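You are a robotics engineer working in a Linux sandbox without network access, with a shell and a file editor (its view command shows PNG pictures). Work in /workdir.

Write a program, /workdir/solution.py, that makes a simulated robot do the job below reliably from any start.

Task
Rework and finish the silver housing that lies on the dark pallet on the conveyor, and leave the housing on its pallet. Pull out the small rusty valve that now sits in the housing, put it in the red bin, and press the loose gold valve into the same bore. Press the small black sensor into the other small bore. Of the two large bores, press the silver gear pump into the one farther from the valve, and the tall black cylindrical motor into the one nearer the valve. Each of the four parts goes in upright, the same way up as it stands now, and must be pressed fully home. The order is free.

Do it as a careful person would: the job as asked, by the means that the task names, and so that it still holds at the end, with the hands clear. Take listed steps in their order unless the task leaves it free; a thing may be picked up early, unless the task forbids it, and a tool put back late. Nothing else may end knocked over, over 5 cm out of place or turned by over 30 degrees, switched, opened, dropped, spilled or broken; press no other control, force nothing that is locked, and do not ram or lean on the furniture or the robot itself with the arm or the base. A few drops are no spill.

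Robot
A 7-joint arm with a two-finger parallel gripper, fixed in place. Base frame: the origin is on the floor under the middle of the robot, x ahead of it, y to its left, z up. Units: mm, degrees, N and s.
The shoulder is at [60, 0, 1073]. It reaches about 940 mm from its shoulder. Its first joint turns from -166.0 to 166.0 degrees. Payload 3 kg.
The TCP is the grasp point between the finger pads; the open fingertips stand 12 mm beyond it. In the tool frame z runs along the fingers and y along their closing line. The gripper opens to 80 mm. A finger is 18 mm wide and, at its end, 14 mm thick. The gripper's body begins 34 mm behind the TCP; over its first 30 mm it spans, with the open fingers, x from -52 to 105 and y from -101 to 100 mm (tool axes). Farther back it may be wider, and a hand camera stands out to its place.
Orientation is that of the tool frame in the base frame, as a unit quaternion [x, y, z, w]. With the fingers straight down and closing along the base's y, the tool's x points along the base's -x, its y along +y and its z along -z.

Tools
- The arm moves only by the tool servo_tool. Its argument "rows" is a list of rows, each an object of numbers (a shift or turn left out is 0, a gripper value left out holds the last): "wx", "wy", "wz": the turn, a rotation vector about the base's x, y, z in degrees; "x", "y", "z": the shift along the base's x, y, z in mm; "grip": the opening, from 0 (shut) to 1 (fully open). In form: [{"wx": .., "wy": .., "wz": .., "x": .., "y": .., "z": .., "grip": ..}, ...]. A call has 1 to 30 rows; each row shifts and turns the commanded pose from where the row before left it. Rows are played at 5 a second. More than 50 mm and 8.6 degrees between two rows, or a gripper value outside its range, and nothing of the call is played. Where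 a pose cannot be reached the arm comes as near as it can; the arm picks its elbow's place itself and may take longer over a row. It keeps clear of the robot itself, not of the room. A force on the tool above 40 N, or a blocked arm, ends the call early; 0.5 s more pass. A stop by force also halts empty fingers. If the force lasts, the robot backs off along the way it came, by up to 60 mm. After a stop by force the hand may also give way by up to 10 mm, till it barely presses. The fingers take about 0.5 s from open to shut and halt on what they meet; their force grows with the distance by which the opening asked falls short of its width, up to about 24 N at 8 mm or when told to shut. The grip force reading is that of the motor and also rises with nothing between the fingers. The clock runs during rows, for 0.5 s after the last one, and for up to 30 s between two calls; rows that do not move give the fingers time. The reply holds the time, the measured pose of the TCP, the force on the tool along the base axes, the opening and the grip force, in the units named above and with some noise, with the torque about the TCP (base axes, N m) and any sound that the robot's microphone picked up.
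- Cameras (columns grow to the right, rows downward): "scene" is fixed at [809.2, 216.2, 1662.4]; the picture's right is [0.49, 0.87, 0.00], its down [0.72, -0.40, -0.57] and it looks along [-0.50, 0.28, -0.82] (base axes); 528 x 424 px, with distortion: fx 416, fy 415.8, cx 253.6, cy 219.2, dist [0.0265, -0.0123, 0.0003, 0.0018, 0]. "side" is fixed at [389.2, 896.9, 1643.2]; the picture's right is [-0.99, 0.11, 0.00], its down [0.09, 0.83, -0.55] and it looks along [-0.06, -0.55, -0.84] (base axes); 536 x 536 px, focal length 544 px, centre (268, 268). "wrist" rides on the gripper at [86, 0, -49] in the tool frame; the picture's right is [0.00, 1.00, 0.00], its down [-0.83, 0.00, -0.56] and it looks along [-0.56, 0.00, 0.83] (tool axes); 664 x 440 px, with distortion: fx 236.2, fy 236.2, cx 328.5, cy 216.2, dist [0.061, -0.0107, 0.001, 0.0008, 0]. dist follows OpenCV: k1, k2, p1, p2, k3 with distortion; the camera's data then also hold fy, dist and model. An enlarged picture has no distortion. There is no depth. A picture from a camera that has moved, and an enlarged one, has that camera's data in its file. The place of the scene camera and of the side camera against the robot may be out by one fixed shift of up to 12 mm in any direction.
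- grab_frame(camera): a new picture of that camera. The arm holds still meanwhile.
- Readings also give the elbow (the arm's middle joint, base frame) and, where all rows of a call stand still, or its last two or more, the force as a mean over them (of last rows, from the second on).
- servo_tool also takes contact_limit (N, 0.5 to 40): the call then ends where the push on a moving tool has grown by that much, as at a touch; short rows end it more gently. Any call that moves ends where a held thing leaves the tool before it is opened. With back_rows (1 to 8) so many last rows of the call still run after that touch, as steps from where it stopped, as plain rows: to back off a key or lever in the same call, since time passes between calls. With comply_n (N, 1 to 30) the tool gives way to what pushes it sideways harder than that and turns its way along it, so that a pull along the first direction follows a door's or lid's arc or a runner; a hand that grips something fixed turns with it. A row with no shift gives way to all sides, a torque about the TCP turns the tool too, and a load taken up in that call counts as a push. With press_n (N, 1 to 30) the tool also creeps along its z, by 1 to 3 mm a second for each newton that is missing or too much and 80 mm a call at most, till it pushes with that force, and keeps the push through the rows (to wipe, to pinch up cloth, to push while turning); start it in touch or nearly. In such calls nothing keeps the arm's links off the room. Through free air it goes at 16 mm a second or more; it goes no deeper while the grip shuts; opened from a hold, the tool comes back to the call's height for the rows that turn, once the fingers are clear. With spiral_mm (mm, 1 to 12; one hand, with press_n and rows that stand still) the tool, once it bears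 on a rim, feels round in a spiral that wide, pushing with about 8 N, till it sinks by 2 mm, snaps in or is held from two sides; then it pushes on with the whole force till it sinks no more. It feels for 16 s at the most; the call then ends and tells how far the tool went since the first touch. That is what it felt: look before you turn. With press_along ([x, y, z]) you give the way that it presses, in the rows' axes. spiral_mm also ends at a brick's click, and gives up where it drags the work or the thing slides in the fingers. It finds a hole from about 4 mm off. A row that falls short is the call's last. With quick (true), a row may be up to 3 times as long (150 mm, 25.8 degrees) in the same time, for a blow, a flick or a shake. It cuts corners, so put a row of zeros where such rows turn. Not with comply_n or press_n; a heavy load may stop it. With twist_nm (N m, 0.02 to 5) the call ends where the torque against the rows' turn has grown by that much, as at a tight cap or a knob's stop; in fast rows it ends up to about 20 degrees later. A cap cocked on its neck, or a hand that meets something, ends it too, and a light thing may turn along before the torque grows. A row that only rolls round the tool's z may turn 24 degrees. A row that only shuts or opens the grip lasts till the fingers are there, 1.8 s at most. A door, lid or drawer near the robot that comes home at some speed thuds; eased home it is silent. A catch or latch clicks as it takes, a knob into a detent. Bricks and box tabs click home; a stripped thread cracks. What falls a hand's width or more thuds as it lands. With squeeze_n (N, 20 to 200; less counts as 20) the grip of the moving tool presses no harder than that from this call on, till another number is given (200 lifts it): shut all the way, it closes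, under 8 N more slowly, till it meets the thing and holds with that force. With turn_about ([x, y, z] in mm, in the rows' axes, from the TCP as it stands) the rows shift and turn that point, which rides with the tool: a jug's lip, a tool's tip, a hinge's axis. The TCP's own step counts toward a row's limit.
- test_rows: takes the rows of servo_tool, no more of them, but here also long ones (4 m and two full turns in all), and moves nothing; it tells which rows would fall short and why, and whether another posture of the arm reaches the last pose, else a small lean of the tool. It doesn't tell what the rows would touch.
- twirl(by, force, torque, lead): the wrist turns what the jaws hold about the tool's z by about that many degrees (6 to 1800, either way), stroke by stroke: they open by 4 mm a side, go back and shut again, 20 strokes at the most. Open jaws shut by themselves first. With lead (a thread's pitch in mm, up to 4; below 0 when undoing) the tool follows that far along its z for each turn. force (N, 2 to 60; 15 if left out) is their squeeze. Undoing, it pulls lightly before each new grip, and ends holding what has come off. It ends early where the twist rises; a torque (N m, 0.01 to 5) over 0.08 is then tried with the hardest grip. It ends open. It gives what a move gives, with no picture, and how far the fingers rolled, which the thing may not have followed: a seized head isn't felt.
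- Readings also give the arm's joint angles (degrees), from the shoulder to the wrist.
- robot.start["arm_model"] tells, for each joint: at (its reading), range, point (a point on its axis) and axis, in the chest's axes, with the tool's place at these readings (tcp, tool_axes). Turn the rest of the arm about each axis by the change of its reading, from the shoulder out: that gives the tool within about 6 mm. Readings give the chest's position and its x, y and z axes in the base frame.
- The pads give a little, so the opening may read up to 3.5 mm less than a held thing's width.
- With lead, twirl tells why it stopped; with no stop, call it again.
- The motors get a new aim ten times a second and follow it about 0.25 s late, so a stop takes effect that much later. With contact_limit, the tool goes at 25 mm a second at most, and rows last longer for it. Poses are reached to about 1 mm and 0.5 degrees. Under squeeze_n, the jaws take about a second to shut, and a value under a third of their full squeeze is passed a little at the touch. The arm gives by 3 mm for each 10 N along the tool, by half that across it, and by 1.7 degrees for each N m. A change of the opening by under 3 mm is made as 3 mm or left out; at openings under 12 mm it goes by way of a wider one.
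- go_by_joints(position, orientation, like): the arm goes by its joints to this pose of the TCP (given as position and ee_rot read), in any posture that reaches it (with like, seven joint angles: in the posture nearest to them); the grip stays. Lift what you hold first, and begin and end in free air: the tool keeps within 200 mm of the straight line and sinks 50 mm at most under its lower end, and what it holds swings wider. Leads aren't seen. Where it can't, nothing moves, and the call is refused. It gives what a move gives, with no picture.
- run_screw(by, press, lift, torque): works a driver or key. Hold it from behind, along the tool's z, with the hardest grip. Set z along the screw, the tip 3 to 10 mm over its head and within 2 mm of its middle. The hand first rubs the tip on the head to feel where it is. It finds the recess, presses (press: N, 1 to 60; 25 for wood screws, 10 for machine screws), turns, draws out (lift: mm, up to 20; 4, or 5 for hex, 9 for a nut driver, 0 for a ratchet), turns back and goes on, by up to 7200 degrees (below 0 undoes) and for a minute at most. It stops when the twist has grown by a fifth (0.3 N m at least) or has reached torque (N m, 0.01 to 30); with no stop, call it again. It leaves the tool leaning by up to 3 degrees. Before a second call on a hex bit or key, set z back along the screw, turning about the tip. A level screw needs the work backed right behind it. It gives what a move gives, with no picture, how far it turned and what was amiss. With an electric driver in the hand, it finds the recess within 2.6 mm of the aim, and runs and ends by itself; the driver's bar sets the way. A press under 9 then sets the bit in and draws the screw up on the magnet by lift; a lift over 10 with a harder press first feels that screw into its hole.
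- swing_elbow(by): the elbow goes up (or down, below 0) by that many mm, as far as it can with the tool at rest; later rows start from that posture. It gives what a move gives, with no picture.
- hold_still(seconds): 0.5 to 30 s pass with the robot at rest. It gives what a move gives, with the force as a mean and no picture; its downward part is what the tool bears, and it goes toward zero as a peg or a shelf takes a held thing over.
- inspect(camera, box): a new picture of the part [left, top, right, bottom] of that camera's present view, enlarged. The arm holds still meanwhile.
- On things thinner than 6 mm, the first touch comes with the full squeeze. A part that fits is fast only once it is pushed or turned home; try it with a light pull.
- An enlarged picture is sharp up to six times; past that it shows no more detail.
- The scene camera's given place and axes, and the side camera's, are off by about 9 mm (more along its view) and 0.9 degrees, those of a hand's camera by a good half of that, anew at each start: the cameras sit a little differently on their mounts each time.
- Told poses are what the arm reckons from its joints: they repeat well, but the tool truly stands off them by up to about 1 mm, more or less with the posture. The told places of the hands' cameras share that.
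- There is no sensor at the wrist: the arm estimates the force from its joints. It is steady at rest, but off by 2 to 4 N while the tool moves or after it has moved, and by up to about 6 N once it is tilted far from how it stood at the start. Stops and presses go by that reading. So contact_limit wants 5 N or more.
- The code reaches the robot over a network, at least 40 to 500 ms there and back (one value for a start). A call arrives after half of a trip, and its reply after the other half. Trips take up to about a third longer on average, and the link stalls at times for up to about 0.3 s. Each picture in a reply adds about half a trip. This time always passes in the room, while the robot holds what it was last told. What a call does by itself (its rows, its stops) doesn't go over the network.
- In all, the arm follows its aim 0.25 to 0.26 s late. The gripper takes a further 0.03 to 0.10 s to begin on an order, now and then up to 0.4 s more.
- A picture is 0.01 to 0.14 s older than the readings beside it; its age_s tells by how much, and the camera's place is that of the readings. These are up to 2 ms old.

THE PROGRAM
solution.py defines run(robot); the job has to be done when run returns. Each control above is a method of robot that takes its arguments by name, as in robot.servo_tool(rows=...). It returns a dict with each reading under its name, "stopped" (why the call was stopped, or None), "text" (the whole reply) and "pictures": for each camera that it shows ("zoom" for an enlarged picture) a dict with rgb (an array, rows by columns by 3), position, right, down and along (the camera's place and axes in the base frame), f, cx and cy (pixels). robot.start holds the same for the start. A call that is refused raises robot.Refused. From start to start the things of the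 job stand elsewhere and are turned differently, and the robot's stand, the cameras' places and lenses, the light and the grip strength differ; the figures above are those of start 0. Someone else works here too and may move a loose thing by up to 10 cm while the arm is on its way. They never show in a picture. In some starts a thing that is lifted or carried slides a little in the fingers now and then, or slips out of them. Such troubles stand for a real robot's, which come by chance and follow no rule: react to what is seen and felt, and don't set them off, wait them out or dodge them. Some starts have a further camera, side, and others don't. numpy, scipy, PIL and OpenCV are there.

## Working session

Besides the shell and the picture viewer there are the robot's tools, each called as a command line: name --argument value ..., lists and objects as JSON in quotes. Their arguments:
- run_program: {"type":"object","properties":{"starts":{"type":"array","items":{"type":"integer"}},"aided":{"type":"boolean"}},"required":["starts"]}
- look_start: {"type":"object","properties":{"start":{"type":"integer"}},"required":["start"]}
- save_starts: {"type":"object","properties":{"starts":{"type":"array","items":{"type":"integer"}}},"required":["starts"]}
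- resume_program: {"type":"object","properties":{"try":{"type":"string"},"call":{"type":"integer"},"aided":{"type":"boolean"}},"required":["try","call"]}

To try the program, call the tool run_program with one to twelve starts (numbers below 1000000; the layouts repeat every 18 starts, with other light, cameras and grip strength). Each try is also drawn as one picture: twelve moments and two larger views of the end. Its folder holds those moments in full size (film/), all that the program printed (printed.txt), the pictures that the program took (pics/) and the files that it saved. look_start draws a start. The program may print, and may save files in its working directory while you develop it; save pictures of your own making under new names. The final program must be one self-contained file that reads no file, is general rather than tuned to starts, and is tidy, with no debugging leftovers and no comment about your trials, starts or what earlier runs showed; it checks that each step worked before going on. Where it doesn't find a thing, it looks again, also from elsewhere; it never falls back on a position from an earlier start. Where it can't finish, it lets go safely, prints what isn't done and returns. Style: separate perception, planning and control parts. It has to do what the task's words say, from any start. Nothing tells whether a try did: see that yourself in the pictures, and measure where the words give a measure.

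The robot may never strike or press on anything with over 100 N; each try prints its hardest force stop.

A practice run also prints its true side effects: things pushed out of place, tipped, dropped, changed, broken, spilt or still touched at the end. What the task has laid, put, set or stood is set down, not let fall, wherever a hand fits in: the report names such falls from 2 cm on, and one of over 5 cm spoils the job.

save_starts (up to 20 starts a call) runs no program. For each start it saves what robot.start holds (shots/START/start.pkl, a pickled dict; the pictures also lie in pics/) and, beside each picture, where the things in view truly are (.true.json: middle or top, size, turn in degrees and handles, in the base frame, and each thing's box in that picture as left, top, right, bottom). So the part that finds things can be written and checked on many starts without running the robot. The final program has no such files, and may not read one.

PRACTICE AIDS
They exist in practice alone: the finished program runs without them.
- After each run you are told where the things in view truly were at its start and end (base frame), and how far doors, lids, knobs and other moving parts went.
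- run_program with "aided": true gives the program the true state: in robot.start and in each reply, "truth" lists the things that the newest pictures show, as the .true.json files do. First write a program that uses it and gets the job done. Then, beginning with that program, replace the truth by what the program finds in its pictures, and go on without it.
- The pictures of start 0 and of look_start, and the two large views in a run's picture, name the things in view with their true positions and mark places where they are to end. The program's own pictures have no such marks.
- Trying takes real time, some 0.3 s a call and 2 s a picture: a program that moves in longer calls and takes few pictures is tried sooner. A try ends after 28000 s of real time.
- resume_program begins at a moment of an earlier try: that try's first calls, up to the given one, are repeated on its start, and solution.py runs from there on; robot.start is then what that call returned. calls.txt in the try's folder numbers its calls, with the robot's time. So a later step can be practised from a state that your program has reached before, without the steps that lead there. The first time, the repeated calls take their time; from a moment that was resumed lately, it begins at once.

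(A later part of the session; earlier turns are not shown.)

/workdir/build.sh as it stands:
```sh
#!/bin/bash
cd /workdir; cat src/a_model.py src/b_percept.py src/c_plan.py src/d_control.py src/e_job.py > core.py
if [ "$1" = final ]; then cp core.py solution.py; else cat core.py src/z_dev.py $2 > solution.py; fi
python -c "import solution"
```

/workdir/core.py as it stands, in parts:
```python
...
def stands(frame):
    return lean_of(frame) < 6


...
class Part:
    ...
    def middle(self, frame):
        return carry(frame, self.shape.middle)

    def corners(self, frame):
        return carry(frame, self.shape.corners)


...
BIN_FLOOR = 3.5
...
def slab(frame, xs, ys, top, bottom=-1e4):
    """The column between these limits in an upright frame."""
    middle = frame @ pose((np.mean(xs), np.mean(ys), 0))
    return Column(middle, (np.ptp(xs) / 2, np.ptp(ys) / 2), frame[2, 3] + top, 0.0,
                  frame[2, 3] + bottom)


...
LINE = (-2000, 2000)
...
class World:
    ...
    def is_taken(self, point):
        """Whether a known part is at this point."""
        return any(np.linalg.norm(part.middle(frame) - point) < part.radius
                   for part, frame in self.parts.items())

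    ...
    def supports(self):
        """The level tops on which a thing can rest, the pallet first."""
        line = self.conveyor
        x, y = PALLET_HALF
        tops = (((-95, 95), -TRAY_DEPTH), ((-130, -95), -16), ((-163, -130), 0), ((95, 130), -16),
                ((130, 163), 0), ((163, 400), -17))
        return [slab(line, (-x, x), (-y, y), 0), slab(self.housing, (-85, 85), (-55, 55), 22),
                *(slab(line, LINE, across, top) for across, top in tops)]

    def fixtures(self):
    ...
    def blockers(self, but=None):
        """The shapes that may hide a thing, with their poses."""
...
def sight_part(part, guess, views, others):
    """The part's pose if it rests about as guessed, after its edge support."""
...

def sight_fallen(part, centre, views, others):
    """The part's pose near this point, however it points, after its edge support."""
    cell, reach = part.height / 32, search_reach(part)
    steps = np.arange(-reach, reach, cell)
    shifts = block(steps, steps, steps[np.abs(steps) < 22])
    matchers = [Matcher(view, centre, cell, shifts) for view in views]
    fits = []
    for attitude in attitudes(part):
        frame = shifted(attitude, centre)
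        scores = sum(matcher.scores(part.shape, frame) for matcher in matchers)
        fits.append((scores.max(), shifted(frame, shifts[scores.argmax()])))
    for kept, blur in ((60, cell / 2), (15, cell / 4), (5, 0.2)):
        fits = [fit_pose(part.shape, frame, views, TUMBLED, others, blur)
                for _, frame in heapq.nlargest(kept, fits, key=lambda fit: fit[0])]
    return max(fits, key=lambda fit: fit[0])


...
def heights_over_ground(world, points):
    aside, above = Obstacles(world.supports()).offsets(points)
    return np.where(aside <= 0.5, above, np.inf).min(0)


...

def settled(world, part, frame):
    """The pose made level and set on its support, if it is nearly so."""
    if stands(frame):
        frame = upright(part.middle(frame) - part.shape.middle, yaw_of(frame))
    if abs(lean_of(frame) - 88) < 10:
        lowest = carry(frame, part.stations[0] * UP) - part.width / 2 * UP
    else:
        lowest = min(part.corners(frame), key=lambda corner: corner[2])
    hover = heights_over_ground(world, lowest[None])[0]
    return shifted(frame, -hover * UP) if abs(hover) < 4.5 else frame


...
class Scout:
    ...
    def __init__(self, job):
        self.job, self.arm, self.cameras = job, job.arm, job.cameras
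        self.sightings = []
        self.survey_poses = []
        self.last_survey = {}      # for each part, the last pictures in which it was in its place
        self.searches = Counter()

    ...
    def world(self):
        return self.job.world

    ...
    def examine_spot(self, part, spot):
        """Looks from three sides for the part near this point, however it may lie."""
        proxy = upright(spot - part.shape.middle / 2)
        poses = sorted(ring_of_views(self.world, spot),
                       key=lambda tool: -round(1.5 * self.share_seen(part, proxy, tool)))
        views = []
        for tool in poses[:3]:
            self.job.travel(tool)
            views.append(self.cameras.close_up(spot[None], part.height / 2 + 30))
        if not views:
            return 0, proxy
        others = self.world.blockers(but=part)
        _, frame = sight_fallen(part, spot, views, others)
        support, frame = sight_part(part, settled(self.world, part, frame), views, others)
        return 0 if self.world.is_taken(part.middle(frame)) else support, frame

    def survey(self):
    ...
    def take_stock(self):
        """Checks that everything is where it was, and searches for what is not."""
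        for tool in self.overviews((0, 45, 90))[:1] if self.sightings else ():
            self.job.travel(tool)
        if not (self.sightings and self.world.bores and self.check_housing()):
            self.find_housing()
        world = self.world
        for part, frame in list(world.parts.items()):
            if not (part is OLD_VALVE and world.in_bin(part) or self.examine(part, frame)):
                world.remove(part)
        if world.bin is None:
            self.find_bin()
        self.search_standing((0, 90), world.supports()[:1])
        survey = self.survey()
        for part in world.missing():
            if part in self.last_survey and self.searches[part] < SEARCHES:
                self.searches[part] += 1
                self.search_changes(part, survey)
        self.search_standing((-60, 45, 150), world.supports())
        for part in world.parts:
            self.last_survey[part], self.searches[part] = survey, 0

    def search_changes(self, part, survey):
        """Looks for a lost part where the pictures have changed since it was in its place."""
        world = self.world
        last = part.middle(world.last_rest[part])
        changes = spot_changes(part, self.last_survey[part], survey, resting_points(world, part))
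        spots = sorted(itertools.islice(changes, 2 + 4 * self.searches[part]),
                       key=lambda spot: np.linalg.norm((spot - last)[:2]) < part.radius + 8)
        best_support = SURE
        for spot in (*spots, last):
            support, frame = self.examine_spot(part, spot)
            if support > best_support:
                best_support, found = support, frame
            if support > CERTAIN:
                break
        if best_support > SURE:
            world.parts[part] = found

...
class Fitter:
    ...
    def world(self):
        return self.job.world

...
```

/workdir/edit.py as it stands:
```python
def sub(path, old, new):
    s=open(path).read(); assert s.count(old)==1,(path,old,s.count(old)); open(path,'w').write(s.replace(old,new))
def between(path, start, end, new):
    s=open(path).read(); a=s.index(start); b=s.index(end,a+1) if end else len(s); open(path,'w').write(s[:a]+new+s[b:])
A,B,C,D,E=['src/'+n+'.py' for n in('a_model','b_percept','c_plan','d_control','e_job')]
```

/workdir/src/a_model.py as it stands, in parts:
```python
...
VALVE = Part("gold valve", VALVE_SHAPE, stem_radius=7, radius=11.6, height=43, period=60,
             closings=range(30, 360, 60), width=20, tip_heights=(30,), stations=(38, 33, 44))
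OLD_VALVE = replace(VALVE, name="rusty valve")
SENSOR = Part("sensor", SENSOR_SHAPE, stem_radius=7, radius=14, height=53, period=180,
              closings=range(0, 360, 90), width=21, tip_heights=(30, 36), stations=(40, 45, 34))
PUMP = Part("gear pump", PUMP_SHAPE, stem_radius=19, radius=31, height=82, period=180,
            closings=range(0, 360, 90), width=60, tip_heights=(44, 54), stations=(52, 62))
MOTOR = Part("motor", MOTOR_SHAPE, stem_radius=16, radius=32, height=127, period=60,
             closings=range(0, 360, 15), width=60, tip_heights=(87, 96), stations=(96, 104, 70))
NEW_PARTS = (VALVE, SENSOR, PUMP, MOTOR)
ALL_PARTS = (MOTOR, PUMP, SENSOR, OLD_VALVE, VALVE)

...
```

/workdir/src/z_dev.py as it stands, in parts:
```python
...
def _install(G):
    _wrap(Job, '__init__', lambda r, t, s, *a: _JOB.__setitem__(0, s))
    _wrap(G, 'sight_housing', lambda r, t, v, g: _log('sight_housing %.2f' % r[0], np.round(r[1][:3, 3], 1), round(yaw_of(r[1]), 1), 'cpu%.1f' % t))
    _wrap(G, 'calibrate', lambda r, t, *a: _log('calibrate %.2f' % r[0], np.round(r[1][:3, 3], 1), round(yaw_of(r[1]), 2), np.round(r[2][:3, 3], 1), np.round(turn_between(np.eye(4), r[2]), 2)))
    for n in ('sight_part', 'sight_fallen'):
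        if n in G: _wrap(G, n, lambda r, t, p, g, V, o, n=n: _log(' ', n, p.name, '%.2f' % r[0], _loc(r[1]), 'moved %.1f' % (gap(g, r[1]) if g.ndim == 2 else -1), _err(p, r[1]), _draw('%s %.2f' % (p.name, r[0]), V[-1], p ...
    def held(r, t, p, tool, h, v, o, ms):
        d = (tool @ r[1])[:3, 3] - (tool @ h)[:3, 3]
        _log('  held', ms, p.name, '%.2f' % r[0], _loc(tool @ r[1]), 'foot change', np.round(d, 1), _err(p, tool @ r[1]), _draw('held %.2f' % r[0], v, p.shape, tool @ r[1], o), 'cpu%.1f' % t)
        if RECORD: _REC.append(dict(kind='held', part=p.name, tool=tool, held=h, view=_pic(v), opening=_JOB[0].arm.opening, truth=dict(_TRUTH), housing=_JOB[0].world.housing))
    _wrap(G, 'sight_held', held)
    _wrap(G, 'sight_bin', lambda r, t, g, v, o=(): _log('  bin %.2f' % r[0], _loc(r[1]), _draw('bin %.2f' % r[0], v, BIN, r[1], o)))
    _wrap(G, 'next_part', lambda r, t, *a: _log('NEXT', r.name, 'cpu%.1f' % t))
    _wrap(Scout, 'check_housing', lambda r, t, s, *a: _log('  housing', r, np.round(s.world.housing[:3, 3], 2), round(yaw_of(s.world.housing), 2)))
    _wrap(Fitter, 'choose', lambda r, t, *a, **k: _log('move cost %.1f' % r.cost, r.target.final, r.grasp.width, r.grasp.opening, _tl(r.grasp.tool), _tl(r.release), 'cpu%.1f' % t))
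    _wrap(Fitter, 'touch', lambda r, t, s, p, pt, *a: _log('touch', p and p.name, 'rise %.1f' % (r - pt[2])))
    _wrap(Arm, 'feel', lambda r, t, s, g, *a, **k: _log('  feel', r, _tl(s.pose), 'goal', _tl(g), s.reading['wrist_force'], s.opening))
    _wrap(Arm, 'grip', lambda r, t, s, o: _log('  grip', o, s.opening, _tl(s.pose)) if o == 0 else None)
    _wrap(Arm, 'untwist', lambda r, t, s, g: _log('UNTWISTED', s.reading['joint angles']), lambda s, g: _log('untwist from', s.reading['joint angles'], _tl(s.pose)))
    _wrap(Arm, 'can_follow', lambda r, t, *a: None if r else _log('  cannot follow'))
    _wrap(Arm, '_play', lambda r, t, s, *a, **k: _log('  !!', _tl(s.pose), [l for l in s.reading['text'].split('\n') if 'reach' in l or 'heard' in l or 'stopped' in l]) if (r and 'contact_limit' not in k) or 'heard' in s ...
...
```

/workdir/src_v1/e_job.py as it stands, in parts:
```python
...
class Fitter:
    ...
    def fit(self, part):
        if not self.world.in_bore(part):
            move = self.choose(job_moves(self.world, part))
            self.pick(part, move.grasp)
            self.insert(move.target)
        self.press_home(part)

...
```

```bash
cd /workdir; grep -v "sight_housing\|  housing\|  grip\|feel False\|cannot follow\|NEXT" runs/025_start201/log.txt | cut -c1-175 | head -150
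```

```text
  33.5 calibrate 0.76 [219.6 572.2 877.3] -45.03 [ 1.7 -3.6  9.2] [-0.16 -1.05  0.48]
  42.5   bin 0.83 (302.1 36.8 -66.0|y178 l0.0) #1
  50.9   sight_part motor 0.72 (-80.5 94.7 -0.3|y61 l0.0) moved 1.4 err [-1.3 -1.9  1.5] tilt 0 #2 cpu0.2
  50.9   sight_part gear pump 0.76 (-80.3 -95.2 -0.3|y0 l0.0) moved 1.2 err [ 0.5 -0.2  1. ] tilt 0 #3 cpu0.8
  50.9   sight_part sensor 0.78 (-22.5 95.9 -0.3|y170 l0.0) moved 2.0 err [-0.5 -0.   1.5] tilt 0 #4 cpu0.4
  50.9   sight_part rusty valve 0.80 (57.6 -34.3 22.0|y0 l0.0) moved 0.5 err [ 0.  -0.8  1.8] tilt 0 #5 cpu0.1
  50.9   sight_part gold valve 0.78 (79.7 94.9 -0.3|y60 l0.0) moved 0.8 err [-0.  -0.1  1.5] tilt 0 #6 cpu0.2
  89.3   feel True [0.1 -36.0 61.1 az224.8 t-0.0 r0.0] goal [-0.0 -36.0 52.0 az224.8 t-0.0 r0.0] [-1.1, 0.6, 0.4] 0.0
  90.5 touch None rise -0.9
  90.5 calibrate 0.76 [219.5 572.2 876.4] -44.98 [ 1.5 -3.4  9.9] [ 0.01 -0.99  0.46]
  90.5 move cost 0.8 True 20 35 [57.6 -34.3 64.0 az195.0 t-0.0 r0.0] [337.2 35.3 -19.6 az225.0 t-0.0 r0.0] cpu0.1
  94.3   sight_part rusty valve 0.72 (57.7 -33.6 22.0|y0 l0.0) moved 0.7 err [ 0.6 -0.3  0.9] tilt 0 #7 cpu0.2
  97.4   sight_part rusty valve 0.74 (57.2 -33.5 22.0|y0 l0.0) moved 0.4 err [0.3 0.1 0.9] tilt 0 #8 cpu0.2
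 104.7   held 12 rusty valve 0.44 (56.7 -33.5 58.0|y0 l1.4) foot change [ 1.2 -0.1  1.8] err [-0.5  0.4  0.9] tilt 0 #9 cpu0.2
 104.7 move cost 0.7 True 20 35 [56.6 -33.8 98.7 az195.2 t0.1 r-0.2] [337.3 35.5 -20.7 az225.2 t0.1 r-0.2] cpu0.0
 109.4   !! [268.3 17.7 110.7 az217.8 t0.1 r-0.1] ['heard: thud', 'stopped in row 15: the held thing left the tool; the commanded pose is now the measured one']
 109.4 PRINT Setback: a move was stopped: stopped in row 15: the held thing left the tool; the commanded pose is now the measured one
 116.6   sight_part motor 0.82 (-79.7 94.6 -0.3|y60 l0.0) moved 0.4 err [-1.2 -2.3  0.6] tilt 0 #10 cpu0.2
 116.6   sight_part gear pump 0.71 (-80.4 -95.0 -0.3|y-0 l0.0) moved 0.2 err [ 0.6 -0.1  0.1] tilt 0 #11 cpu0.8
 116.6   sight_part sensor 0.72 (-21.7 95.4 -0.3|y170 l0.0) moved 0.5 err [-0.4 -0.6  0.6] tilt 0 #12 cpu0.5
 116.6   sight_part gold valve 0.77 (80.2 94.3 -0.3|y-120 l0.0) moved 0.2 err [-0.  -0.2  0.6] tilt 0 #13 cpu0.2
 123.5   sight_part rusty valve 0.07 (-21.8 73.8 -0.4|y102 l0.0) moved 3.8 err [-187.8  238.2   74.5] tilt 84 #14 cpu0.2
 128.7   sight_part rusty valve 0.07 (-19.5 82.8 -0.4|y-61 l0.0) moved 7.9 err [-179.9  242.9   74.5] tilt 84 #15 cpu0.2
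 131.0   sight_part rusty valve 0.10 (-39.4 -74.3 -0.4|y97 l0.0) moved 6.7 err [-304.7  145.6   74.5] tilt 84 #16 cpu0.2
 133.9   sight_part rusty valve 0.12 (-48.9 -66.8 -0.4|y-59 l0.0) moved 7.8 err [-306.2  157.7   74.5] tilt 84 #17 cpu0.2
 136.9   sight_part rusty valve 0.15 (-40.7 96.5 -0.4|y-78 l0.0) moved 6.9 err [-185.2  267.6   74.5] tilt 84 #18 cpu0.2
 143.6   sight_part rusty valve 0.09 (-40.3 95.0 -0.4|y100 l0.0) moved 8.4 err [-186.   266.3   74.5] tilt 84 #19 cpu0.2
 143.6   sight_part rusty valve 0.14 (59.4 -33.9 22.0|y41 l0.0) moved 1.4 err [-206.2  104.6   96.9] tilt 84 #20 cpu0.2
 150.7   sight_part rusty valve 0.20 (55.5 -37.3 22.0|y5 l0.0) moved 4.1 err [-211.4  104.9   96.9] tilt 84 #21 cpu0.2
 179.8   sight_fallen rusty valve 0.60 (271.8 17.4 -56.5|y147 l82.7) moved -1.0 err [-0.  -0.1 -0.4] tilt 84 #22 cpu8.8
 179.8   sight_part rusty valve 0.35 (273.5 18.5 -60.8|y151 l82.7) moved 2.1 err [ 1.3  0.8 -4.7] tilt 84 #23 cpu0.1
 197.1   sight_fallen rusty valve 0.60 (272.1 16.9 -56.8|y147 l82.9) moved -1.0 err [-0.2 -0.6 -0.8] tilt 84 #24 cpu8.5
 197.1   sight_part rusty valve 0.47 (271.4 18.7 -60.7|y147 l82.9) moved 1.9 err [ 0.6  1.1 -4.6] tilt 84 #25 cpu0.2
 215.8   sight_fallen rusty valve 0.46 (60.6 -37.2 57.8|y-40 l153.4) moved -1.0 err [-206.9  110.9   92. ] tilt 84 #26 cpu7.2
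 215.8   sight_part rusty valve 0.46 (60.6 -37.3 57.8|y-40 l153.4) moved 0.1 err [-206.9  110.9   92. ] tilt 84 #27 cpu0.1
 239.6   sight_fallen rusty valve 0.53 (54.3 -28.0 6.9|y-82 l10.1) moved -1.0 err [-206.7  108.7   81.4] tilt 84 #28 cpu7.5
 239.6   sight_part rusty valve 0.57 (54.9 -27.7 6.9|y-86 l10.1) moved 0.7 err [-206.4  108.6   81.4] tilt 84 #29 cpu0.1
 239.6 move cost 6.7 True 20 36 [58.1 -34.8 50.2 az203.9 t-0.0 r0.0] [304.9 32.6 -17.1 az219.8 t-0.1 r-7.1] cpu5.2
 271.0 PRINT Setback: the fingers have not closed on the rusty valve as planned
 275.4   sight_part motor 0.80 (-80.0 95.1 -0.3|y60 l0.0) moved 0.2 err [-1.2 -2.4  0.6] tilt 0 #30 cpu0.2
 275.4   sight_part gear pump 0.73 (-81.0 -94.4 -0.3|y180 l0.0) moved 0.2 err [ 0.6 -0.3  0.1] tilt 0 #31 cpu1.0
 275.4   sight_part sensor 0.71 (-22.0 95.8 -0.3|y170 l0.0) moved 0.2 err [-0.6 -0.8  0.6] tilt 0 #32 cpu0.5
 275.4   sight_part gold valve 0.76 (79.8 94.4 -0.3|y-120 l0.0) moved 0.3 err [-0.3 -0.4  0.6] tilt 0 #33 cpu0.2
 279.8   sight_part rusty valve 0.19 (55.6 -26.9 6.9|y-91 l10.1) moved 1.4 err [-205.5  108.1   81.4] tilt 84 #34 cpu0.1
 282.6   sight_part rusty valve 0.21 (54.8 -28.2 6.9|y-82 l10.1) moved 1.0 err [-206.4  107.6   81.4] tilt 84 #35 cpu0.1
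 289.9   sight_part rusty valve 0.09 (-22.1 74.1 -0.4|y-78 l0.0) moved 3.4 err [-187.9  237.9   74.5] tilt 84 #36 cpu0.2
 295.1   sight_part rusty valve 0.06 (-19.2 82.8 -0.4|y109 l0.0) moved 8.5 err [-179.7  242.    74.5] tilt 84 #37 cpu0.2
 301.9   sight_part rusty valve 0.13 (-42.0 96.3 -0.4|y96 l0.0) moved 7.2 err [-186.4  267.7   74.5] tilt 84 #38 cpu0.2
 308.6   sight_part rusty valve 0.18 (-41.1 98.4 -0.4|y103 l0.0) moved 5.0 err [-184.2  268.5   74.5] tilt 84 #39 cpu0.2
 308.6   sight_part rusty valve 0.10 (115.2 72.2 -0.4|y-105 l0.0) moved 5.3 err [-91.7 139.9  74.5] tilt 84 #40 cpu0.2
 311.4   sight_part rusty valve 0.12 (122.4 65.0 -0.4|y114 l0.0) moved 6.9 err [-91.7 129.7  74.5] tilt 84 #41 cpu0.2
 313.6   sight_part rusty valve 0.25 (55.2 -37.8 22.0|y178 l0.0) moved 4.7 err [-211.8  104.    96.9] tilt 84 #42 cpu0.2
 316.4   sight_part rusty valve 0.31 (61.9 -34.7 22.0|y49 l0.0) moved 4.0 err [-204.8  101.5   96.9] tilt 84 #43 cpu0.2
 346.7   sight_fallen rusty valve 0.21 (28.4 -130.4 -3.6|y11 l98.4) moved -1.0 err [-311.1   42.1   46.6] tilt 84 #44 cpu11.8
 346.7   sight_part rusty valve 0.21 (29.0 -130.4 -3.6|y11 l98.4) moved 0.6 err [-310.7   41.7   46.6] tilt 84 #45 cpu0.2
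 369.1   sight_fallen rusty valve 0.14 (303.6 -111.5 -8.6|y-68 l112.4) moved -1.0 err [-100.7 -108.6   36.6] tilt 84 #46 cpu9.9
 369.1   sight_part rusty valve 0.13 (311.2 -111.6 -8.6|y-68 l112.4) moved 7.6 err [ -95.4 -113.9   36.6] tilt 84 #47 cpu0.2
 390.0   sight_fallen rusty valve 0.24 (79.6 -127.9 30.4|y165 l139.4) moved -1.0 err [-245.5   16.3   67.5] tilt 84 #48 cpu10.3
 390.0   sight_part rusty valve 0.22 (81.7 -128.4 30.4|y166 l139.4) moved 2.1 err [-244.2   14.8   67.5] tilt 84 #49 cpu0.2
 412.7   sight_fallen rusty valve 0.17 (139.8 -120.1 10.8|y-60 l152.9) moved -1.0 err [-210.7   -4.2   45.1] tilt 84 #50 cpu9.2
 412.7   sight_part rusty valve 0.17 (140.8 -120.0 10.8|y-59 l152.9) moved 1.1 err [-209.9   -4.9   45.1] tilt 84 #51 cpu0.2
 435.6   sight_fallen rusty valve 0.23 (102.2 -122.3 19.2|y119 l168.2) moved -1.0 err [-233.5   10.6   51.6] tilt 84 #52 cpu9.7
 435.6   sight_part rusty valve 0.25 (103.6 -122.2 19.2|y119 l168.2) moved 1.4 err [-232.4    9.7   51.6] tilt 84 #53 cpu0.1
 458.9   sight_fallen rusty valve 0.15 (154.2 -89.5 11.7|y2 l89.2) moved -1.0 err [-192.2  -18.3   65.4] tilt 84 #54 cpu10.1
 458.9   sight_part rusty valve 0.15 (147.2 -89.4 11.7|y3 l89.2) moved 7.0 err [-196.8  -13.6   65.4] tilt 84 #55 cpu0.2
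 482.6   sight_fallen rusty valve 0.63 (60.0 -26.7 6.7|y-133 l11.0) moved -1.0 err [-204.2  106.6   81.2] tilt 84 #56 cpu9.1
 482.6   sight_part rusty valve 0.57 (61.1 -27.2 6.7|y-139 l11.0) moved 1.2 err [-203.9  105.9   81.2] tilt 84 #57 cpu0.1
 482.6 move cost 7.0 True 20 36 [57.8 -34.9 50.9 az232.3 t-7.0 r0.0] [335.7 45.3 -16.1 az231.4 t-7.0 r5.4] cpu7.5
 514.0 PRINT Setback: the fingers have not closed on the rusty valve as planned
 518.6   sight_part motor 0.81 (-80.2 95.7 -0.3|y59 l0.0) moved 0.1 err [-1.3 -2.4  0.6] tilt 0 #58 cpu0.3
 518.6   sight_part gear pump 0.72 (-82.3 -94.0 -0.3|y-1 l0.0) moved 0.2 err [ 0.4 -0.3  0.1] tilt 0 #59 cpu0.9
 518.6   sight_part sensor 0.69 (-22.3 96.0 -0.3|y170 l0.0) moved 0.1 err [-0.7 -0.7  0.6] tilt 0 #60 cpu0.5
 518.6   sight_part gold valve 0.76 (79.5 94.1 -0.3|y60 l0.0) moved 0.1 err [-0.4 -0.4  0.6] tilt 0 #61 cpu0.2
 522.9   sight_part rusty valve 0.15 (60.1 -25.7 6.7|y-134 l11.0) moved 1.5 err [-202.8  106.8   81.2] tilt 84 #62 cpu0.1
 525.8   sight_part rusty valve 0.17 (61.6 -27.8 6.7|y-145 l11.0) moved 1.5 err [-203.4  104.9   81.2] tilt 84 #63 cpu0.1
 533.3   sight_part rusty valve 0.09 (-24.2 78.5 -0.4|y-106 l0.0) moved 6.1 err [-186.3  242.1   74.5] tilt 84 #64 cpu0.2
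 538.4   sight_part rusty valve 0.05 (-18.7 84.2 -0.4|y-67 l0.0) moved 9.0 err [-178.4  242.3   74.5] tilt 84 #65 cpu0.2
 540.8   sight_part rusty valve 0.11 (-41.0 -73.7 -0.4|y98 l0.0) moved 6.2 err [-304.9  145.2   74.5] tilt 84 #66 cpu0.2
 543.8   sight_part rusty valve 0.09 (-47.3 -64.6 -0.4|y109 l0.0) moved 6.4 err [-303.1  156.1   74.5] tilt 84 #67 cpu0.2
 546.9   sight_part rusty valve 0.17 (-40.7 98.7 -0.4|y-78 l0.0) moved 5.0 err [-184.   268.    74.5] tilt 84 #68 cpu0.2
 553.7   sight_part rusty valve 0.14 (-41.4 96.5 -0.4|y97 l0.0) moved 7.2 err [-186.   267.    74.5] tilt 84 #69 cpu0.2
 553.7   sight_part rusty valve 0.17 (57.8 -34.5 22.0|y-127 l0.0) moved 0.6 err [-207.   104.    96.9] tilt 84 #70 cpu0.2
 560.8   sight_part rusty valve 0.23 (55.1 -37.1 22.0|y178 l0.0) moved 4.2 err [-210.7  104.    96.9] tilt 84 #71 cpu0.2
 591.8   sight_fallen rusty valve 0.27 (72.2 -123.8 17.2|y9 l147.7) moved -1.0 err [-263.7   40.8   52.4] tilt 84 #72 cpu10.8
 591.8   sight_part rusty valve 0.28 (70.0 -124.6 17.2|y7 l147.7) moved 2.3 err [-265.3   41.9   52.4] tilt 84 #73 cpu0.2
 610.8   sight_fallen rusty valve 0.64 (97.6 -105.4 2.4|y-135 l175.8) moved -1.0 err [-226.7   25.    34.4] tilt 84 #74 cpu10.3
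 610.8   sight_part rusty valve 0.62 (97.5 -105.6 2.4|y-135 l175.8) moved 0.2 err [-226.9   24.9   34.4] tilt 84 #75 cpu0.1
 610.8 PRINT Setback: no grasp has room and is within reach
 627.8   sight_part motor 0.81 (-80.4 95.6 -0.3|y60 l0.0) moved 0.3 err [-1.1 -2.6  0.6] tilt 0 #76 cpu0.3
 627.8   sight_part gear pump 0.73 (-82.3 -93.9 -0.3|y-1 l0.0) moved 0.4 err [ 0.7 -0.4  0.1] tilt 0 #77 cpu0.9
 627.8   sight_part sensor 0.69 (-22.4 96.1 -0.3|y170 l0.0) moved 0.4 err [-0.4 -0.9  0.6] tilt 0 #78 cpu0.6
 627.8   sight_part gold valve 0.77 (79.4 94.3 -0.3|y60 l0.0) moved 0.3 err [-0.1 -0.6  0.6] tilt 0 #79 cpu0.2
 632.6   sight_part rusty valve 0.36 (97.4 -105.2 2.4|y-130 l175.8) moved 0.2 err [-226.6   25.1   34.4] tilt 84 #80 cpu0.1
 635.4   sight_part rusty valve 0.38 (97.8 -105.6 2.4|y-135 l175.8) moved 0.6 err [-226.6   24.4   34.4] tilt 84 #81 cpu0.1
 642.8   sight_part rusty valve 0.08 (-21.5 75.4 -0.4|y78 l0.0) moved 3.2 err [-186.2  237.7   74.5] tilt 84 #82 cpu0.2
 647.9   sight_part rusty valve 0.05 (-17.6 83.3 -0.4|y106 l0.0) moved 8.9 err [-178.   240.5   74.5] tilt 84 #83 cpu0.2
 650.3   sight_part rusty valve 0.14 (-41.6 -73.8 -0.4|y-74 l0.0) moved 7.0 err [-305.2  145.4   74.5] tilt 84 #84 cpu0.2
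 653.3   sight_part rusty valve 0.08 (-48.2 -64.2 -0.4|y110 l0.0) moved 6.4 err [-303.2  156.8   74.5] tilt 84 #85 cpu0.2
 656.3   sight_part rusty valve 0.18 (-44.4 101.9 -0.4|y123 l0.0) moved 3.6 err [-184.   272.6   74.5] tilt 84 #86 cpu0.2
 663.0   sight_part rusty valve 0.06 (-42.1 96.0 -0.4|y95 l0.0) moved 7.0 err [-186.5  266.8   74.5] tilt 84 #87 cpu0.2
 663.0   sight_part rusty valve 0.18 (58.9 -34.0 22.0|y-139 l0.0) moved 0.9 err [-205.6  103.3   96.9] tilt 84 #88 cpu0.2
 670.1   sight_part rusty valve 0.22 (55.2 -37.0 22.0|y178 l0.0) moved 4.1 err [-210.4  103.7   96.9] tilt 84 #89 cpu0.2
 700.9   sight_fallen rusty valve 0.31 (105.7 -101.8 0.3|y22 l105.7) moved -1.0 err [-234.6    7.5   47.8] tilt 84 #90 cpu10.5
 700.9   sight_part rusty valve 0.31 (105.7 -101.9 0.3|y22 l105.7) moved 0.0 err [-234.6    7.6   47.8] tilt 84 #91 cpu0.2
 719.6   sight_fallen rusty valve 0.75 (97.5 -106.3 3.3|y-104 l161.5) moved -1.0 err [-224.6   30.1   36.3] tilt 84 #92 cpu10.1
 719.6   sight_part rusty valve 0.74 (97.6 -106.3 3.3|y-110 l161.5) moved 0.1 err [-224.1   29.6   36.3] tilt 84 #93 cpu0.1
 719.6 move cost 0.2 True 20 35 [79.4 94.3 41.7 az255.2 t-0.0 r0.0] [58.0 -34.0 64.0 az255.2 t0.0 r-0.0] cpu0.0
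 734.3   sight_part gold valve 0.79 (79.0 95.0 -0.3|y60 l0.0) moved 0.8 err [0.1 0.1 0.6] tilt 0 #94 cpu0.2
 737.9   sight_part gold valve 0.70 (78.4 95.2 -0.3|y-121 l0.0) moved 0.8 err [-0.2  0.8  0.6] tilt 0 #95 cpu0.2
 746.8   held 12 gold valve 0.61 (78.7 96.1 35.1|y60 l0.0) foot change [0. 0. 0.] err [0.7 0.2 0. ] tilt 0 #96 cpu0.2
 746.8 move cost 0.1 True 20 35 [78.5 95.8 76.9 az255.1 t0.0 r-0.2] [57.8 -34.3 63.8 az255.1 t0.0 r-0.2] cpu0.0
 751.0   held 12 gold valve 0.62 (57.0 -34.2 69.8|y60 l0.0) foot change [0. 0. 0.] err [-0.2  0.5 -0.3] tilt 0 #97 cpu0.2
 752.2   held 12 gold valve 0.60 (58.5 -33.5 65.2|y60 l0.0) foot change [0. 0. 0.] err [ 0.4 -0.   0.1] tilt 0 #98 cpu0.2
 758.8   feel True [57.8 -34.2 63.2 az255.1 t0.0 r-0.2] goal [57.8 -34.3 57.8 az255.1 t0.0 r-0.2] [-2.0, -1.3, 0.3] 19.6
 758.8   held 12 gold valve 0.66 (58.0 -33.9 21.4|y60 l0.0) foot change [0. 0. 0.] err [ 0.6  0.3 -0.7] tilt 0 #99 cpu0.2
 772.2   feel True [57.8 -33.9 76.8 az254.9 t-0.1 r0.2] goal [58.0 -34.0 49.0 az255.1 t-0.0 r0.0] [-0.6, -1.5, 3.7] 0.0
 773.4 touch gold valve rise -0.2
 778.0   sight_part motor 0.81 (-80.1 95.5 -0.3|y60 l0.0) moved 0.2 err [-1.3 -2.5  0.6] tilt 0 #100 cpu0.2
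 778.0   sight_part gear pump 0.75 (-82.3 -94.0 -0.3|y-1 l0.0) moved 0.2 err [ 0.5 -0.3  0.1] tilt 0 #101 cpu0.9
 778.0   sight_part sensor 0.72 (-22.2 95.9 -0.3|y169 l0.0) moved 0.3 err [-0.6 -0.8  0.6] tilt 0 #102 cpu0.6
 782.4   sight_part rusty valve 0.26 (96.6 -106.3 3.3|y-115 l161.5) moved 1.2 err [-224.4   30.3   36.3] tilt 84 #103 cpu0.1
 785.3   sight_part rusty valve 0.31 (98.4 -106.0 3.3|y-116 l161.5) moved 0.8 err [-222.8   29.1   36.3] tilt 84 #104 cpu0.1
 785.3   sight_part gold valve 0.86 (58.3 -34.6 22.0|y59 l0.0) moved 0.5 err [-0.5 -1.3  0.9] tilt 0 #105 cpu0.2
 792.9   sight_part rusty valve 0.09 (-21.6 75.8 -0.4|y-102 l0.0) moved 3.5 err [-186.2  238.5   74.5] tilt 84 #106 cpu0.2
 798.1   sight_part rusty valve 0.05 (-18.3 83.7 -0.4|y-128 l0.0) moved 9.3 err [-178.4  241.9   74.5] tilt 84 #107 cpu0.2
 800.5   sight_part rusty valve 0.09 (-40.7 -74.1 -0.4|y97 l0.0) moved 6.7 err [-304.8  144.8   74.5] tilt 84 #108 cpu0.2
 803.4   sight_part rusty valve 0.10 (-47.6 -64.6 -0.4|y-70 l0.0) moved 6.6 err [-303.1  156.5   74.5] tilt 84 #109 cpu0.2
 808.2   sight_part rusty valve 0.12 (-41.6 96.5 -0.4|y96 l0.0) moved 7.3 err [-186.1  267.3   74.5] tilt 84 #110 cpu0.2
 814.9   sight_part rusty valve 0.11 (-41.5 101.2 -0.4|y103 l0.0) moved 2.9 err [-182.7  270.6   74.5] tilt 84 #111 cpu0.2
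 848.5   sight_fallen rusty valve 0.81 (58.3 -34.3 22.5|y-62 l0.4) moved -1.0 err [-206.3  104.1   97.4] tilt 84 #112 cpu9.8
 848.5   sight_part rusty valve 0.77 (58.2 -33.9 22.0|y-62 l0.0) moved 0.2 err [-206.1  104.3   96.9] tilt 84 #113 cpu0.5
 872.3   sight_fallen rusty valve 0.62 (100.0 104.0 2.6|y-76 l156.3) moved -1.0 err [-76.4 181.4  36.3] tilt 84 #114 cpu10.2
 872.3   sight_part rusty valve 0.55 (100.2 103.6 2.6|y-71 l156.3) moved 0.4 err [-77.4 181.4  36.3] tilt 84 #115 cpu0.1
 872.3 move cost 6.4 True 21 40 [-22.2 95.9 50.7 az305.0 t-40.0 r0.0] [0.0 -36.0 73.0 az305.0 t-40.0 r-0.0] cpu0.0
 896.6   sight_part sensor 0.44 (-26.5 96.7 -0.3|y-104 l0.0) moved 4.4 err [-3.1  2.8  0.6] tilt 0 #116 cpu0.6
 902.9   held 12 sensor 0.62 (-22.7 96.0 34.9|y169 l0.5) foot change [0. 0. 0.] err [ 0.  -0.5  0.8] tilt 1 #117 cpu0.2
 902.9 move cost 0.2 True 21 40 [-22.0 95.9 85.7 az305.0 t-40.3 r0.1] [0.5 -35.8 72.8 az305.0 t-40.0 r-0.3] cpu0.0
 908.1   held 12 sensor 0.56 (-0.0 -36.1 146.2|y170 l0.2) foot change [0. 0. 0.] err [-0.3  0.5  0.1] tilt 1 #118 cpu0.3
 911.0   held 12 sensor 0.68 (0.4 -35.9 65.7|y168 l0.3) foot change [0.  0.  1.1] err [-1.   0.4  0.6] tilt 1 #119 cpu0.3
 917.7   feel True [0.4 -35.3 72.3 az306.2 t-39.7 r-0.5] goal [0.6 -35.7 65.7 az306.3 t-40.0 r-0.3] [-0.9, 0.9, -1.5] 19.6
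 917.7   held 12 sensor 0.59 (-0.0 -35.8 22.6|y169 l0.3) foot change [0. 0. 0.] err [-0.5  0.2  0.5] tilt 0 #120 cpu0.3
 932.0   feel True [-0.6 -34.7 86.9 az306.4 t-0.0 r0.3] goal [-0.0 -36.0 59.0 az306.0 t-0.0 r0.0] [-1.0, -0.3, 3.2] 0.0
 933.2 touch sensor rise -0.1
 939.8   sight_part motor 0.81 (-80.2 95.7 -0.3|y59 l0.0) moved 0.2 err [-1.1 -2.3  0.6] tilt 0 #121 cpu0.2
 939.8   sight_part gear pump 0.72 (-82.3 -93.9 -0.3|y-1 l0.0) moved 0.1 err [ 0.7 -0.2  0.1] tilt 0 #122 cpu1.0
 939.8   sight_part gold valve 0.85 (58.2 -34.1 22.0|y-121 l0.0) moved 0.5 err [-0.1 -0.9  0.9] tilt 0 #123 cpu0.2
 948.4   sight_part rusty valve 0.22 (100.8 106.1 2.6|y-67 l156.3) moved 2.7 err [-75.6 182.8  36.3] tilt 84 #124 cpu0.1
 951.2   sight_part rusty valve 0.62 (100.5 103.5 2.6|y-63 l156.3) moved 0.5 err [-78.2 181.3  36.3] tilt 84 #125 cpu0.1
 951.2   sight_part sensor 0.68 (-0.4 -34.8 22.0|y-9 l0.0) moved 1.2 err [ 0.6 -0.4  0.9] tilt 0 #126 cpu0.5
 974.9 move cost 0.2 True 60 74 [-82.3 -93.9 55.7 az224.9 t-0.0 r0.0] [-45.0 5.0 78.0 az239.9 t-0.0 r-0.0] cpu0.0
```

```bash
cd /workdir; cat mont.py | head -20; python - <<'E'
import cv2,numpy as np
ims=[cv2.resize(cv2.imread('runs/025_start201/ov_%03d.jpg'%n),(440,300)) for n in (22,26,28,74,92,114)]
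cv2.imwrite('view/m.png',np.vstack([np.hstack(ims[:3]),np.hstack(ims[3:])]))
E
```

```text
import cv2,numpy as np
def mont(ims,cols,name,w=None):
    w=w or max(i.shape[1] for i in ims)
    ims=[cv2.resize(i,(w,int(i.shape[0]*w/i.shape[1])),interpolation=cv2.INTER_AREA) for i in ims]
    h=max(i.shape[0] for i in ims)
    ims=[np.pad(i,((0,h-i.shape[0]),(0,0),(0,0))) for i in ims]
    while len(ims)%cols: ims.append(np.zeros_like(ims[0]))
    cv2.imwrite(name,np.vstack([np.hstack(ims[i:i+cols]) for i in range(0,len(ims),cols)])[:,:,::-1])
```

View /workdir/view/m.png

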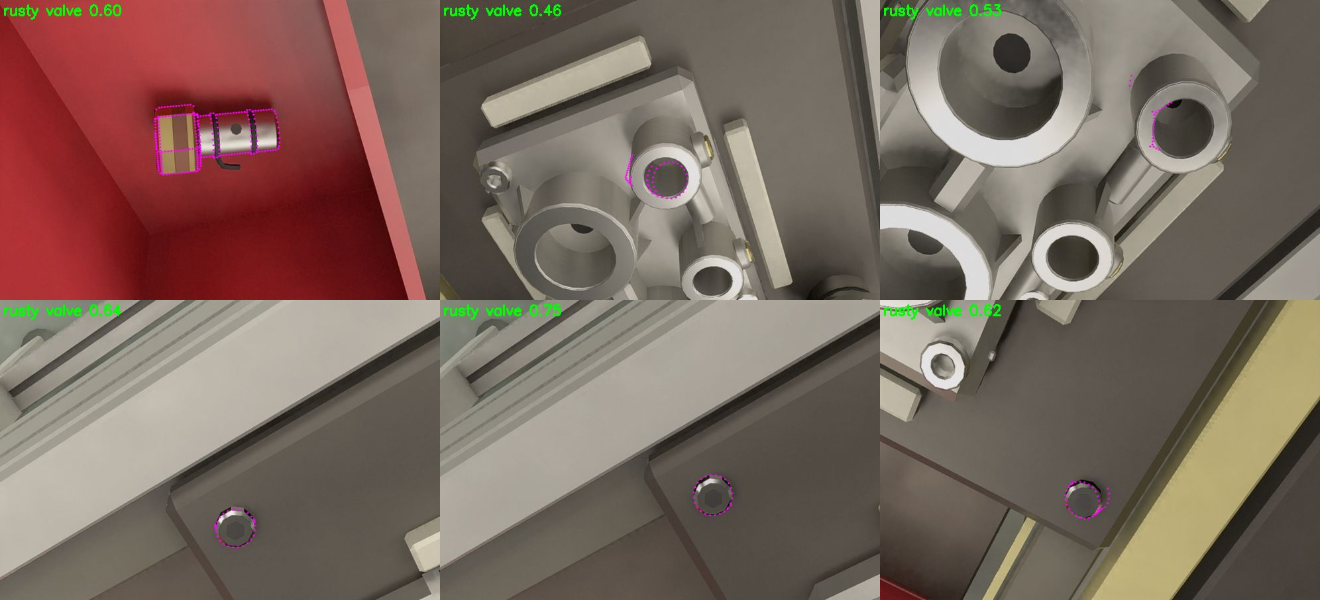

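```bash
cd /workdir; rm -rf src_v4; cp -r src src_v4; cat > /tmp/e1.py <<'E'
from edit import *
sub(A, '''        return [slab(line, (-x, x), (-y, y), 0), slab(self.housing, (-85, 85), (-55, 55), 22),
                *(slab(line, LINE, across, top) for across, top in tops)]
''', '''        bin_floor = [] if self.bin is None else [slab(self.bin, (-85, 85), (-55, 55), BIN_FLOOR)]
        return [slab(line, (-x, x), (-y, y), 0), slab(self.housing, (-85, 85), (-55, 55), 22),
                *(slab(line, LINE, across, top) for across, top in tops), *bin_floor]
''')
sub(B, '''def sight_fallen(part, centre, views, others):
    """The part's pose near this point, however it points, after its edge support."""
''', '''def sight_fallen(part, centre, views, others, possible):
    """The part's pose near this point, however it points, after its edge support."""
''')
sub(B, '''                for _, frame in heapq.nlargest(kept, fits, key=lambda fit: fit[0])]
''', '''                for _, frame in heapq.nlargest(kept, fits, key=lambda fit: fit[0])]
        fits = [(support * possible(frame), frame) for support, frame in fits]
''')
sub(C, '''def settled(world, part, frame):
''', '''def can_be_at(world, part, frame):
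    """Whether the pose is neither sunk into a support nor that of another part."""
    depth = -heights_over_ground(world, part.corners(frame)).min()
    return depth < part.radius / 2 and not world.is_taken(part.middle(frame))


def settled(world, part, frame):
''')
sub(E, '''        others = self.world.blockers(but=part)
        _, frame = sight_fallen(part, spot, views, others)
        support, frame = sight_part(part, settled(self.world, part, frame), views, others)
        return 0 if self.world.is_taken(part.middle(frame)) else support, frame
''', '''        others, possible = self.world.blockers(but=part), partial(can_be_at, self.world, part)
        free = sight_fallen(part, spot, views, others, possible)
        support, frame = sight_part(part, settled(self.world, part, free[1]), views, others)
        return (support, frame) if possible(frame) and support > free[0] - 0.1 else free
''')
sub(E, '''        for part in world.parts:
            self.last_survey[part], self.searches[part] = survey, 0
''', '''        for part, frame in world.parts.items():
            self.searches[part] = 0
            if stands(frame):
                self.last_survey[part] = survey
''')
sub(E, "# for each part, the last pictures in which it was in its place", "# for each part, the last pictures in which it stood upright")
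sub(E, "have changed since it was in its place.", "have changed since it last stood.")
sub('src/z_dev.py', "lambda r, t, p, g, V, o, n=n:", "lambda r, t, p, g, V, o, *rest, n=n:")
E
PYTHONPATH=. python /tmp/e1.py && ./build.sh dev && python lint.py; awk 'length>100' core.py; cat x_inj.py; cat runs/025_start201/calls.txt | sed -n 60,100p | cut -c1-150
```

```text
once: ['run']
outline unused {'eye'}
undefined: set()


# practice only: opens the fingers during the first carry of each part, to exercise the recovery
_plain_travel = Job.travel
def _travel(self, goal):
    part = self.part
    if part is None or part in self.__dict__.setdefault('_dropped', set()) or part.name not in _DROP:
        return _plain_travel(self, goal)
    self._dropped.add(part); arm = self.arm
    rng = np.random.default_rng(int(self.cameras.first['scene']['rgb'].sum()) + len(self._dropped))
    legs = route(self.world, arm.pose, goal, part.corners(self.grasp.held))
    arm.move(legs[0], 22)
    rows = rows_along([arm.pose, *blend(arm.pose, legs[-1], 22, 7.5, eased=True)])[:30]
    k = int(rng.integers(len(rows) // 4, max(len(rows) * 3 // 4, len(rows) // 4 + 1))); rows[k]['grip'] = min(1, (part.width + 8) / 80)
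    arm._play(rows[:k + 3]); _log('INJECTED', part.name, _tl(arm.pose))
    arm.move(shifted(arm.pose, 40 * UP))
    raise Setback('injected drop of the ' + part.name)
Job.travel = _travel
_DROP = ('rusty valve', 'gold valve', 'sensor', 'gear pump', 'motor')
RECORD = True
60 100.9 s servo_tool
61 101.7 s servo_tool
62 102.7 s servo_tool
63 104.7 s servo_tool
64 104.8 s inspect
65 105.2 s test_rows
66 106.0 s servo_tool
67 109.4 s servo_tool
68 110.2 s servo_tool
69 111.0 s servo_tool
70 112.2 s servo_tool
71 113.4 s servo_tool
72 116.6 s servo_tool
73 116.7 s inspect
74 116.8 s inspect
75 117.2 s inspect
76 118.1 s inspect
77 118.8 s inspect
78 119.1 s grab_frame
79 123.5 s servo_tool
80 123.6 s grab_frame
81 124.0 s inspect
82 128.7 s servo_tool
83 128.7 s inspect
84 131.0 s servo_tool
85 131.1 s inspect
86 133.9 s servo_tool
87 134.0 s inspect
88 136.9 s servo_tool
89 137.0 s inspect
90 143.6 s servo_tool
91 143.7 s inspect
92 144.0 s inspect
93 150.7 s servo_tool
94 150.7 s inspect
95 154.3 s servo_tool
96 154.4 s grab_frame
97 157.6 s servo_tool
98 158.4 s servo_tool
99 158.5 s grab_frame
100 161.7 s servo_tool
```

```bash
cd /workdir; cat > /tmp/e2.py <<'E'
from edit import *
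sub(A, "ALL_PARTS = (MOTOR, PUMP, SENSOR, OLD_VALVE, VALVE)", "ALL_PARTS = (MOTOR, PUMP, SENSOR, VALVE, OLD_VALVE)       # in the order searched for")
E
PYTHONPATH=. python /tmp/e2.py && ./build.sh dev
```

```text
(no output)
```

resume_program --try "025_start201" --call 1 --aided true

```text
start 201: the program crashed; ended at 1 s after 0 calls; force stops 0; side effects: none; picture: runs/026_start201/film.png
truly, at the start (base frame, mm): rusty valve with a torn seal middle [236.0, 508.0, 919.0], turned -45.0 degrees; red reject bin middle [459.0, 385.0, 849.0], turned 43.0 degrees; non-return valve middle [343.0, 583.0, 897.0], turned -45.0 degrees; valve bore of housing four four one six top [236.0, 508.0, 898.0], turned -45.0 degrees; clutch sensor middle [272.0, 656.0, 902.0], turned 125.0 degrees; sensor bore of housing four four one six top [194.0, 547.0, 898.0], turned -45.0 degrees; gear pump middle [95.0, 562.0, 917.0], turned -45.0 degrees; pump bore of housing four four one six top [191.0, 608.0, 898.0], turned -45.0 degrees; pump motor middle [231.0, 698.0, 939.0], turned -45.0 degrees; motor bore of housing four four one six top [257.0, 561.0, 898.0], turned -45.0 degrees; valve-fitted housing middle [219.0, 573.0, 901.0], turned -45.0 degrees; workpiece pallet middle [219.0, 573.0, 874.0], turned -45.0 degrees
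truly, at the end (base frame, mm): rusty valve with a torn seal middle [236.0, 508.0, 919.0], turned -45.0 degrees; red reject bin middle [459.0, 385.0, 849.0], turned 43.0 degrees; non-return valve middle [343.0, 583.0, 897.0], turned -45.0 degrees; valve bore of housing four four one six top [236.0, 508.0, 898.0], turned -45.0 degrees; clutch sensor middle [272.0, 656.0, 902.0], turned 125.0 degrees; sensor bore of housing four four one six top [194.0, 547.0, 898.0], turned -45.0 degrees; gear pump middle [95.0, 562.0, 917.0], turned -45.0 degrees; pump bore of housing four four one six top [191.0, 608.0, 898.0], turned -45.0 degrees; pump motor middle [231.0, 698.0, 939.0], turned -45.0 degrees; motor bore of housing four four one six top [257.0, 561.0, 898.0], turned -45.0 degrees; valve-fitted housing middle [219.0, 573.0, 901.0], turned -45.0 degrees; workpiece pallet middle [219.0, 573.0, 874.0], turned -45.0 degrees
Traceback (most recent call last):
  File "solution.py", line 2181, in run
    try: _run(_Spy(robot))
         ~~~~^^^^^^^^^^^^^
  File "solution.py", line 2088, in run
    job = Job(robot)
  File "solution.py", line 2139, in g
    t = _t.process_time(); r = f(*a, **k)
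                               ~^^^^^^^^^
  File "solution.py", line 1614, in __init__
    self.cameras = Cameras(robot, self.arm)
                   ~~~~~~~^^^^^^^^^^^^^^^^^
  File "solution.py", line 1570, in __init__
    self.on_tool = inverse(arm.pose) @ camera_pose(self.first["wrist"])
                                                   ~~~~~~~~~~^^^^^^^^^
KeyError: 'wrist'
```

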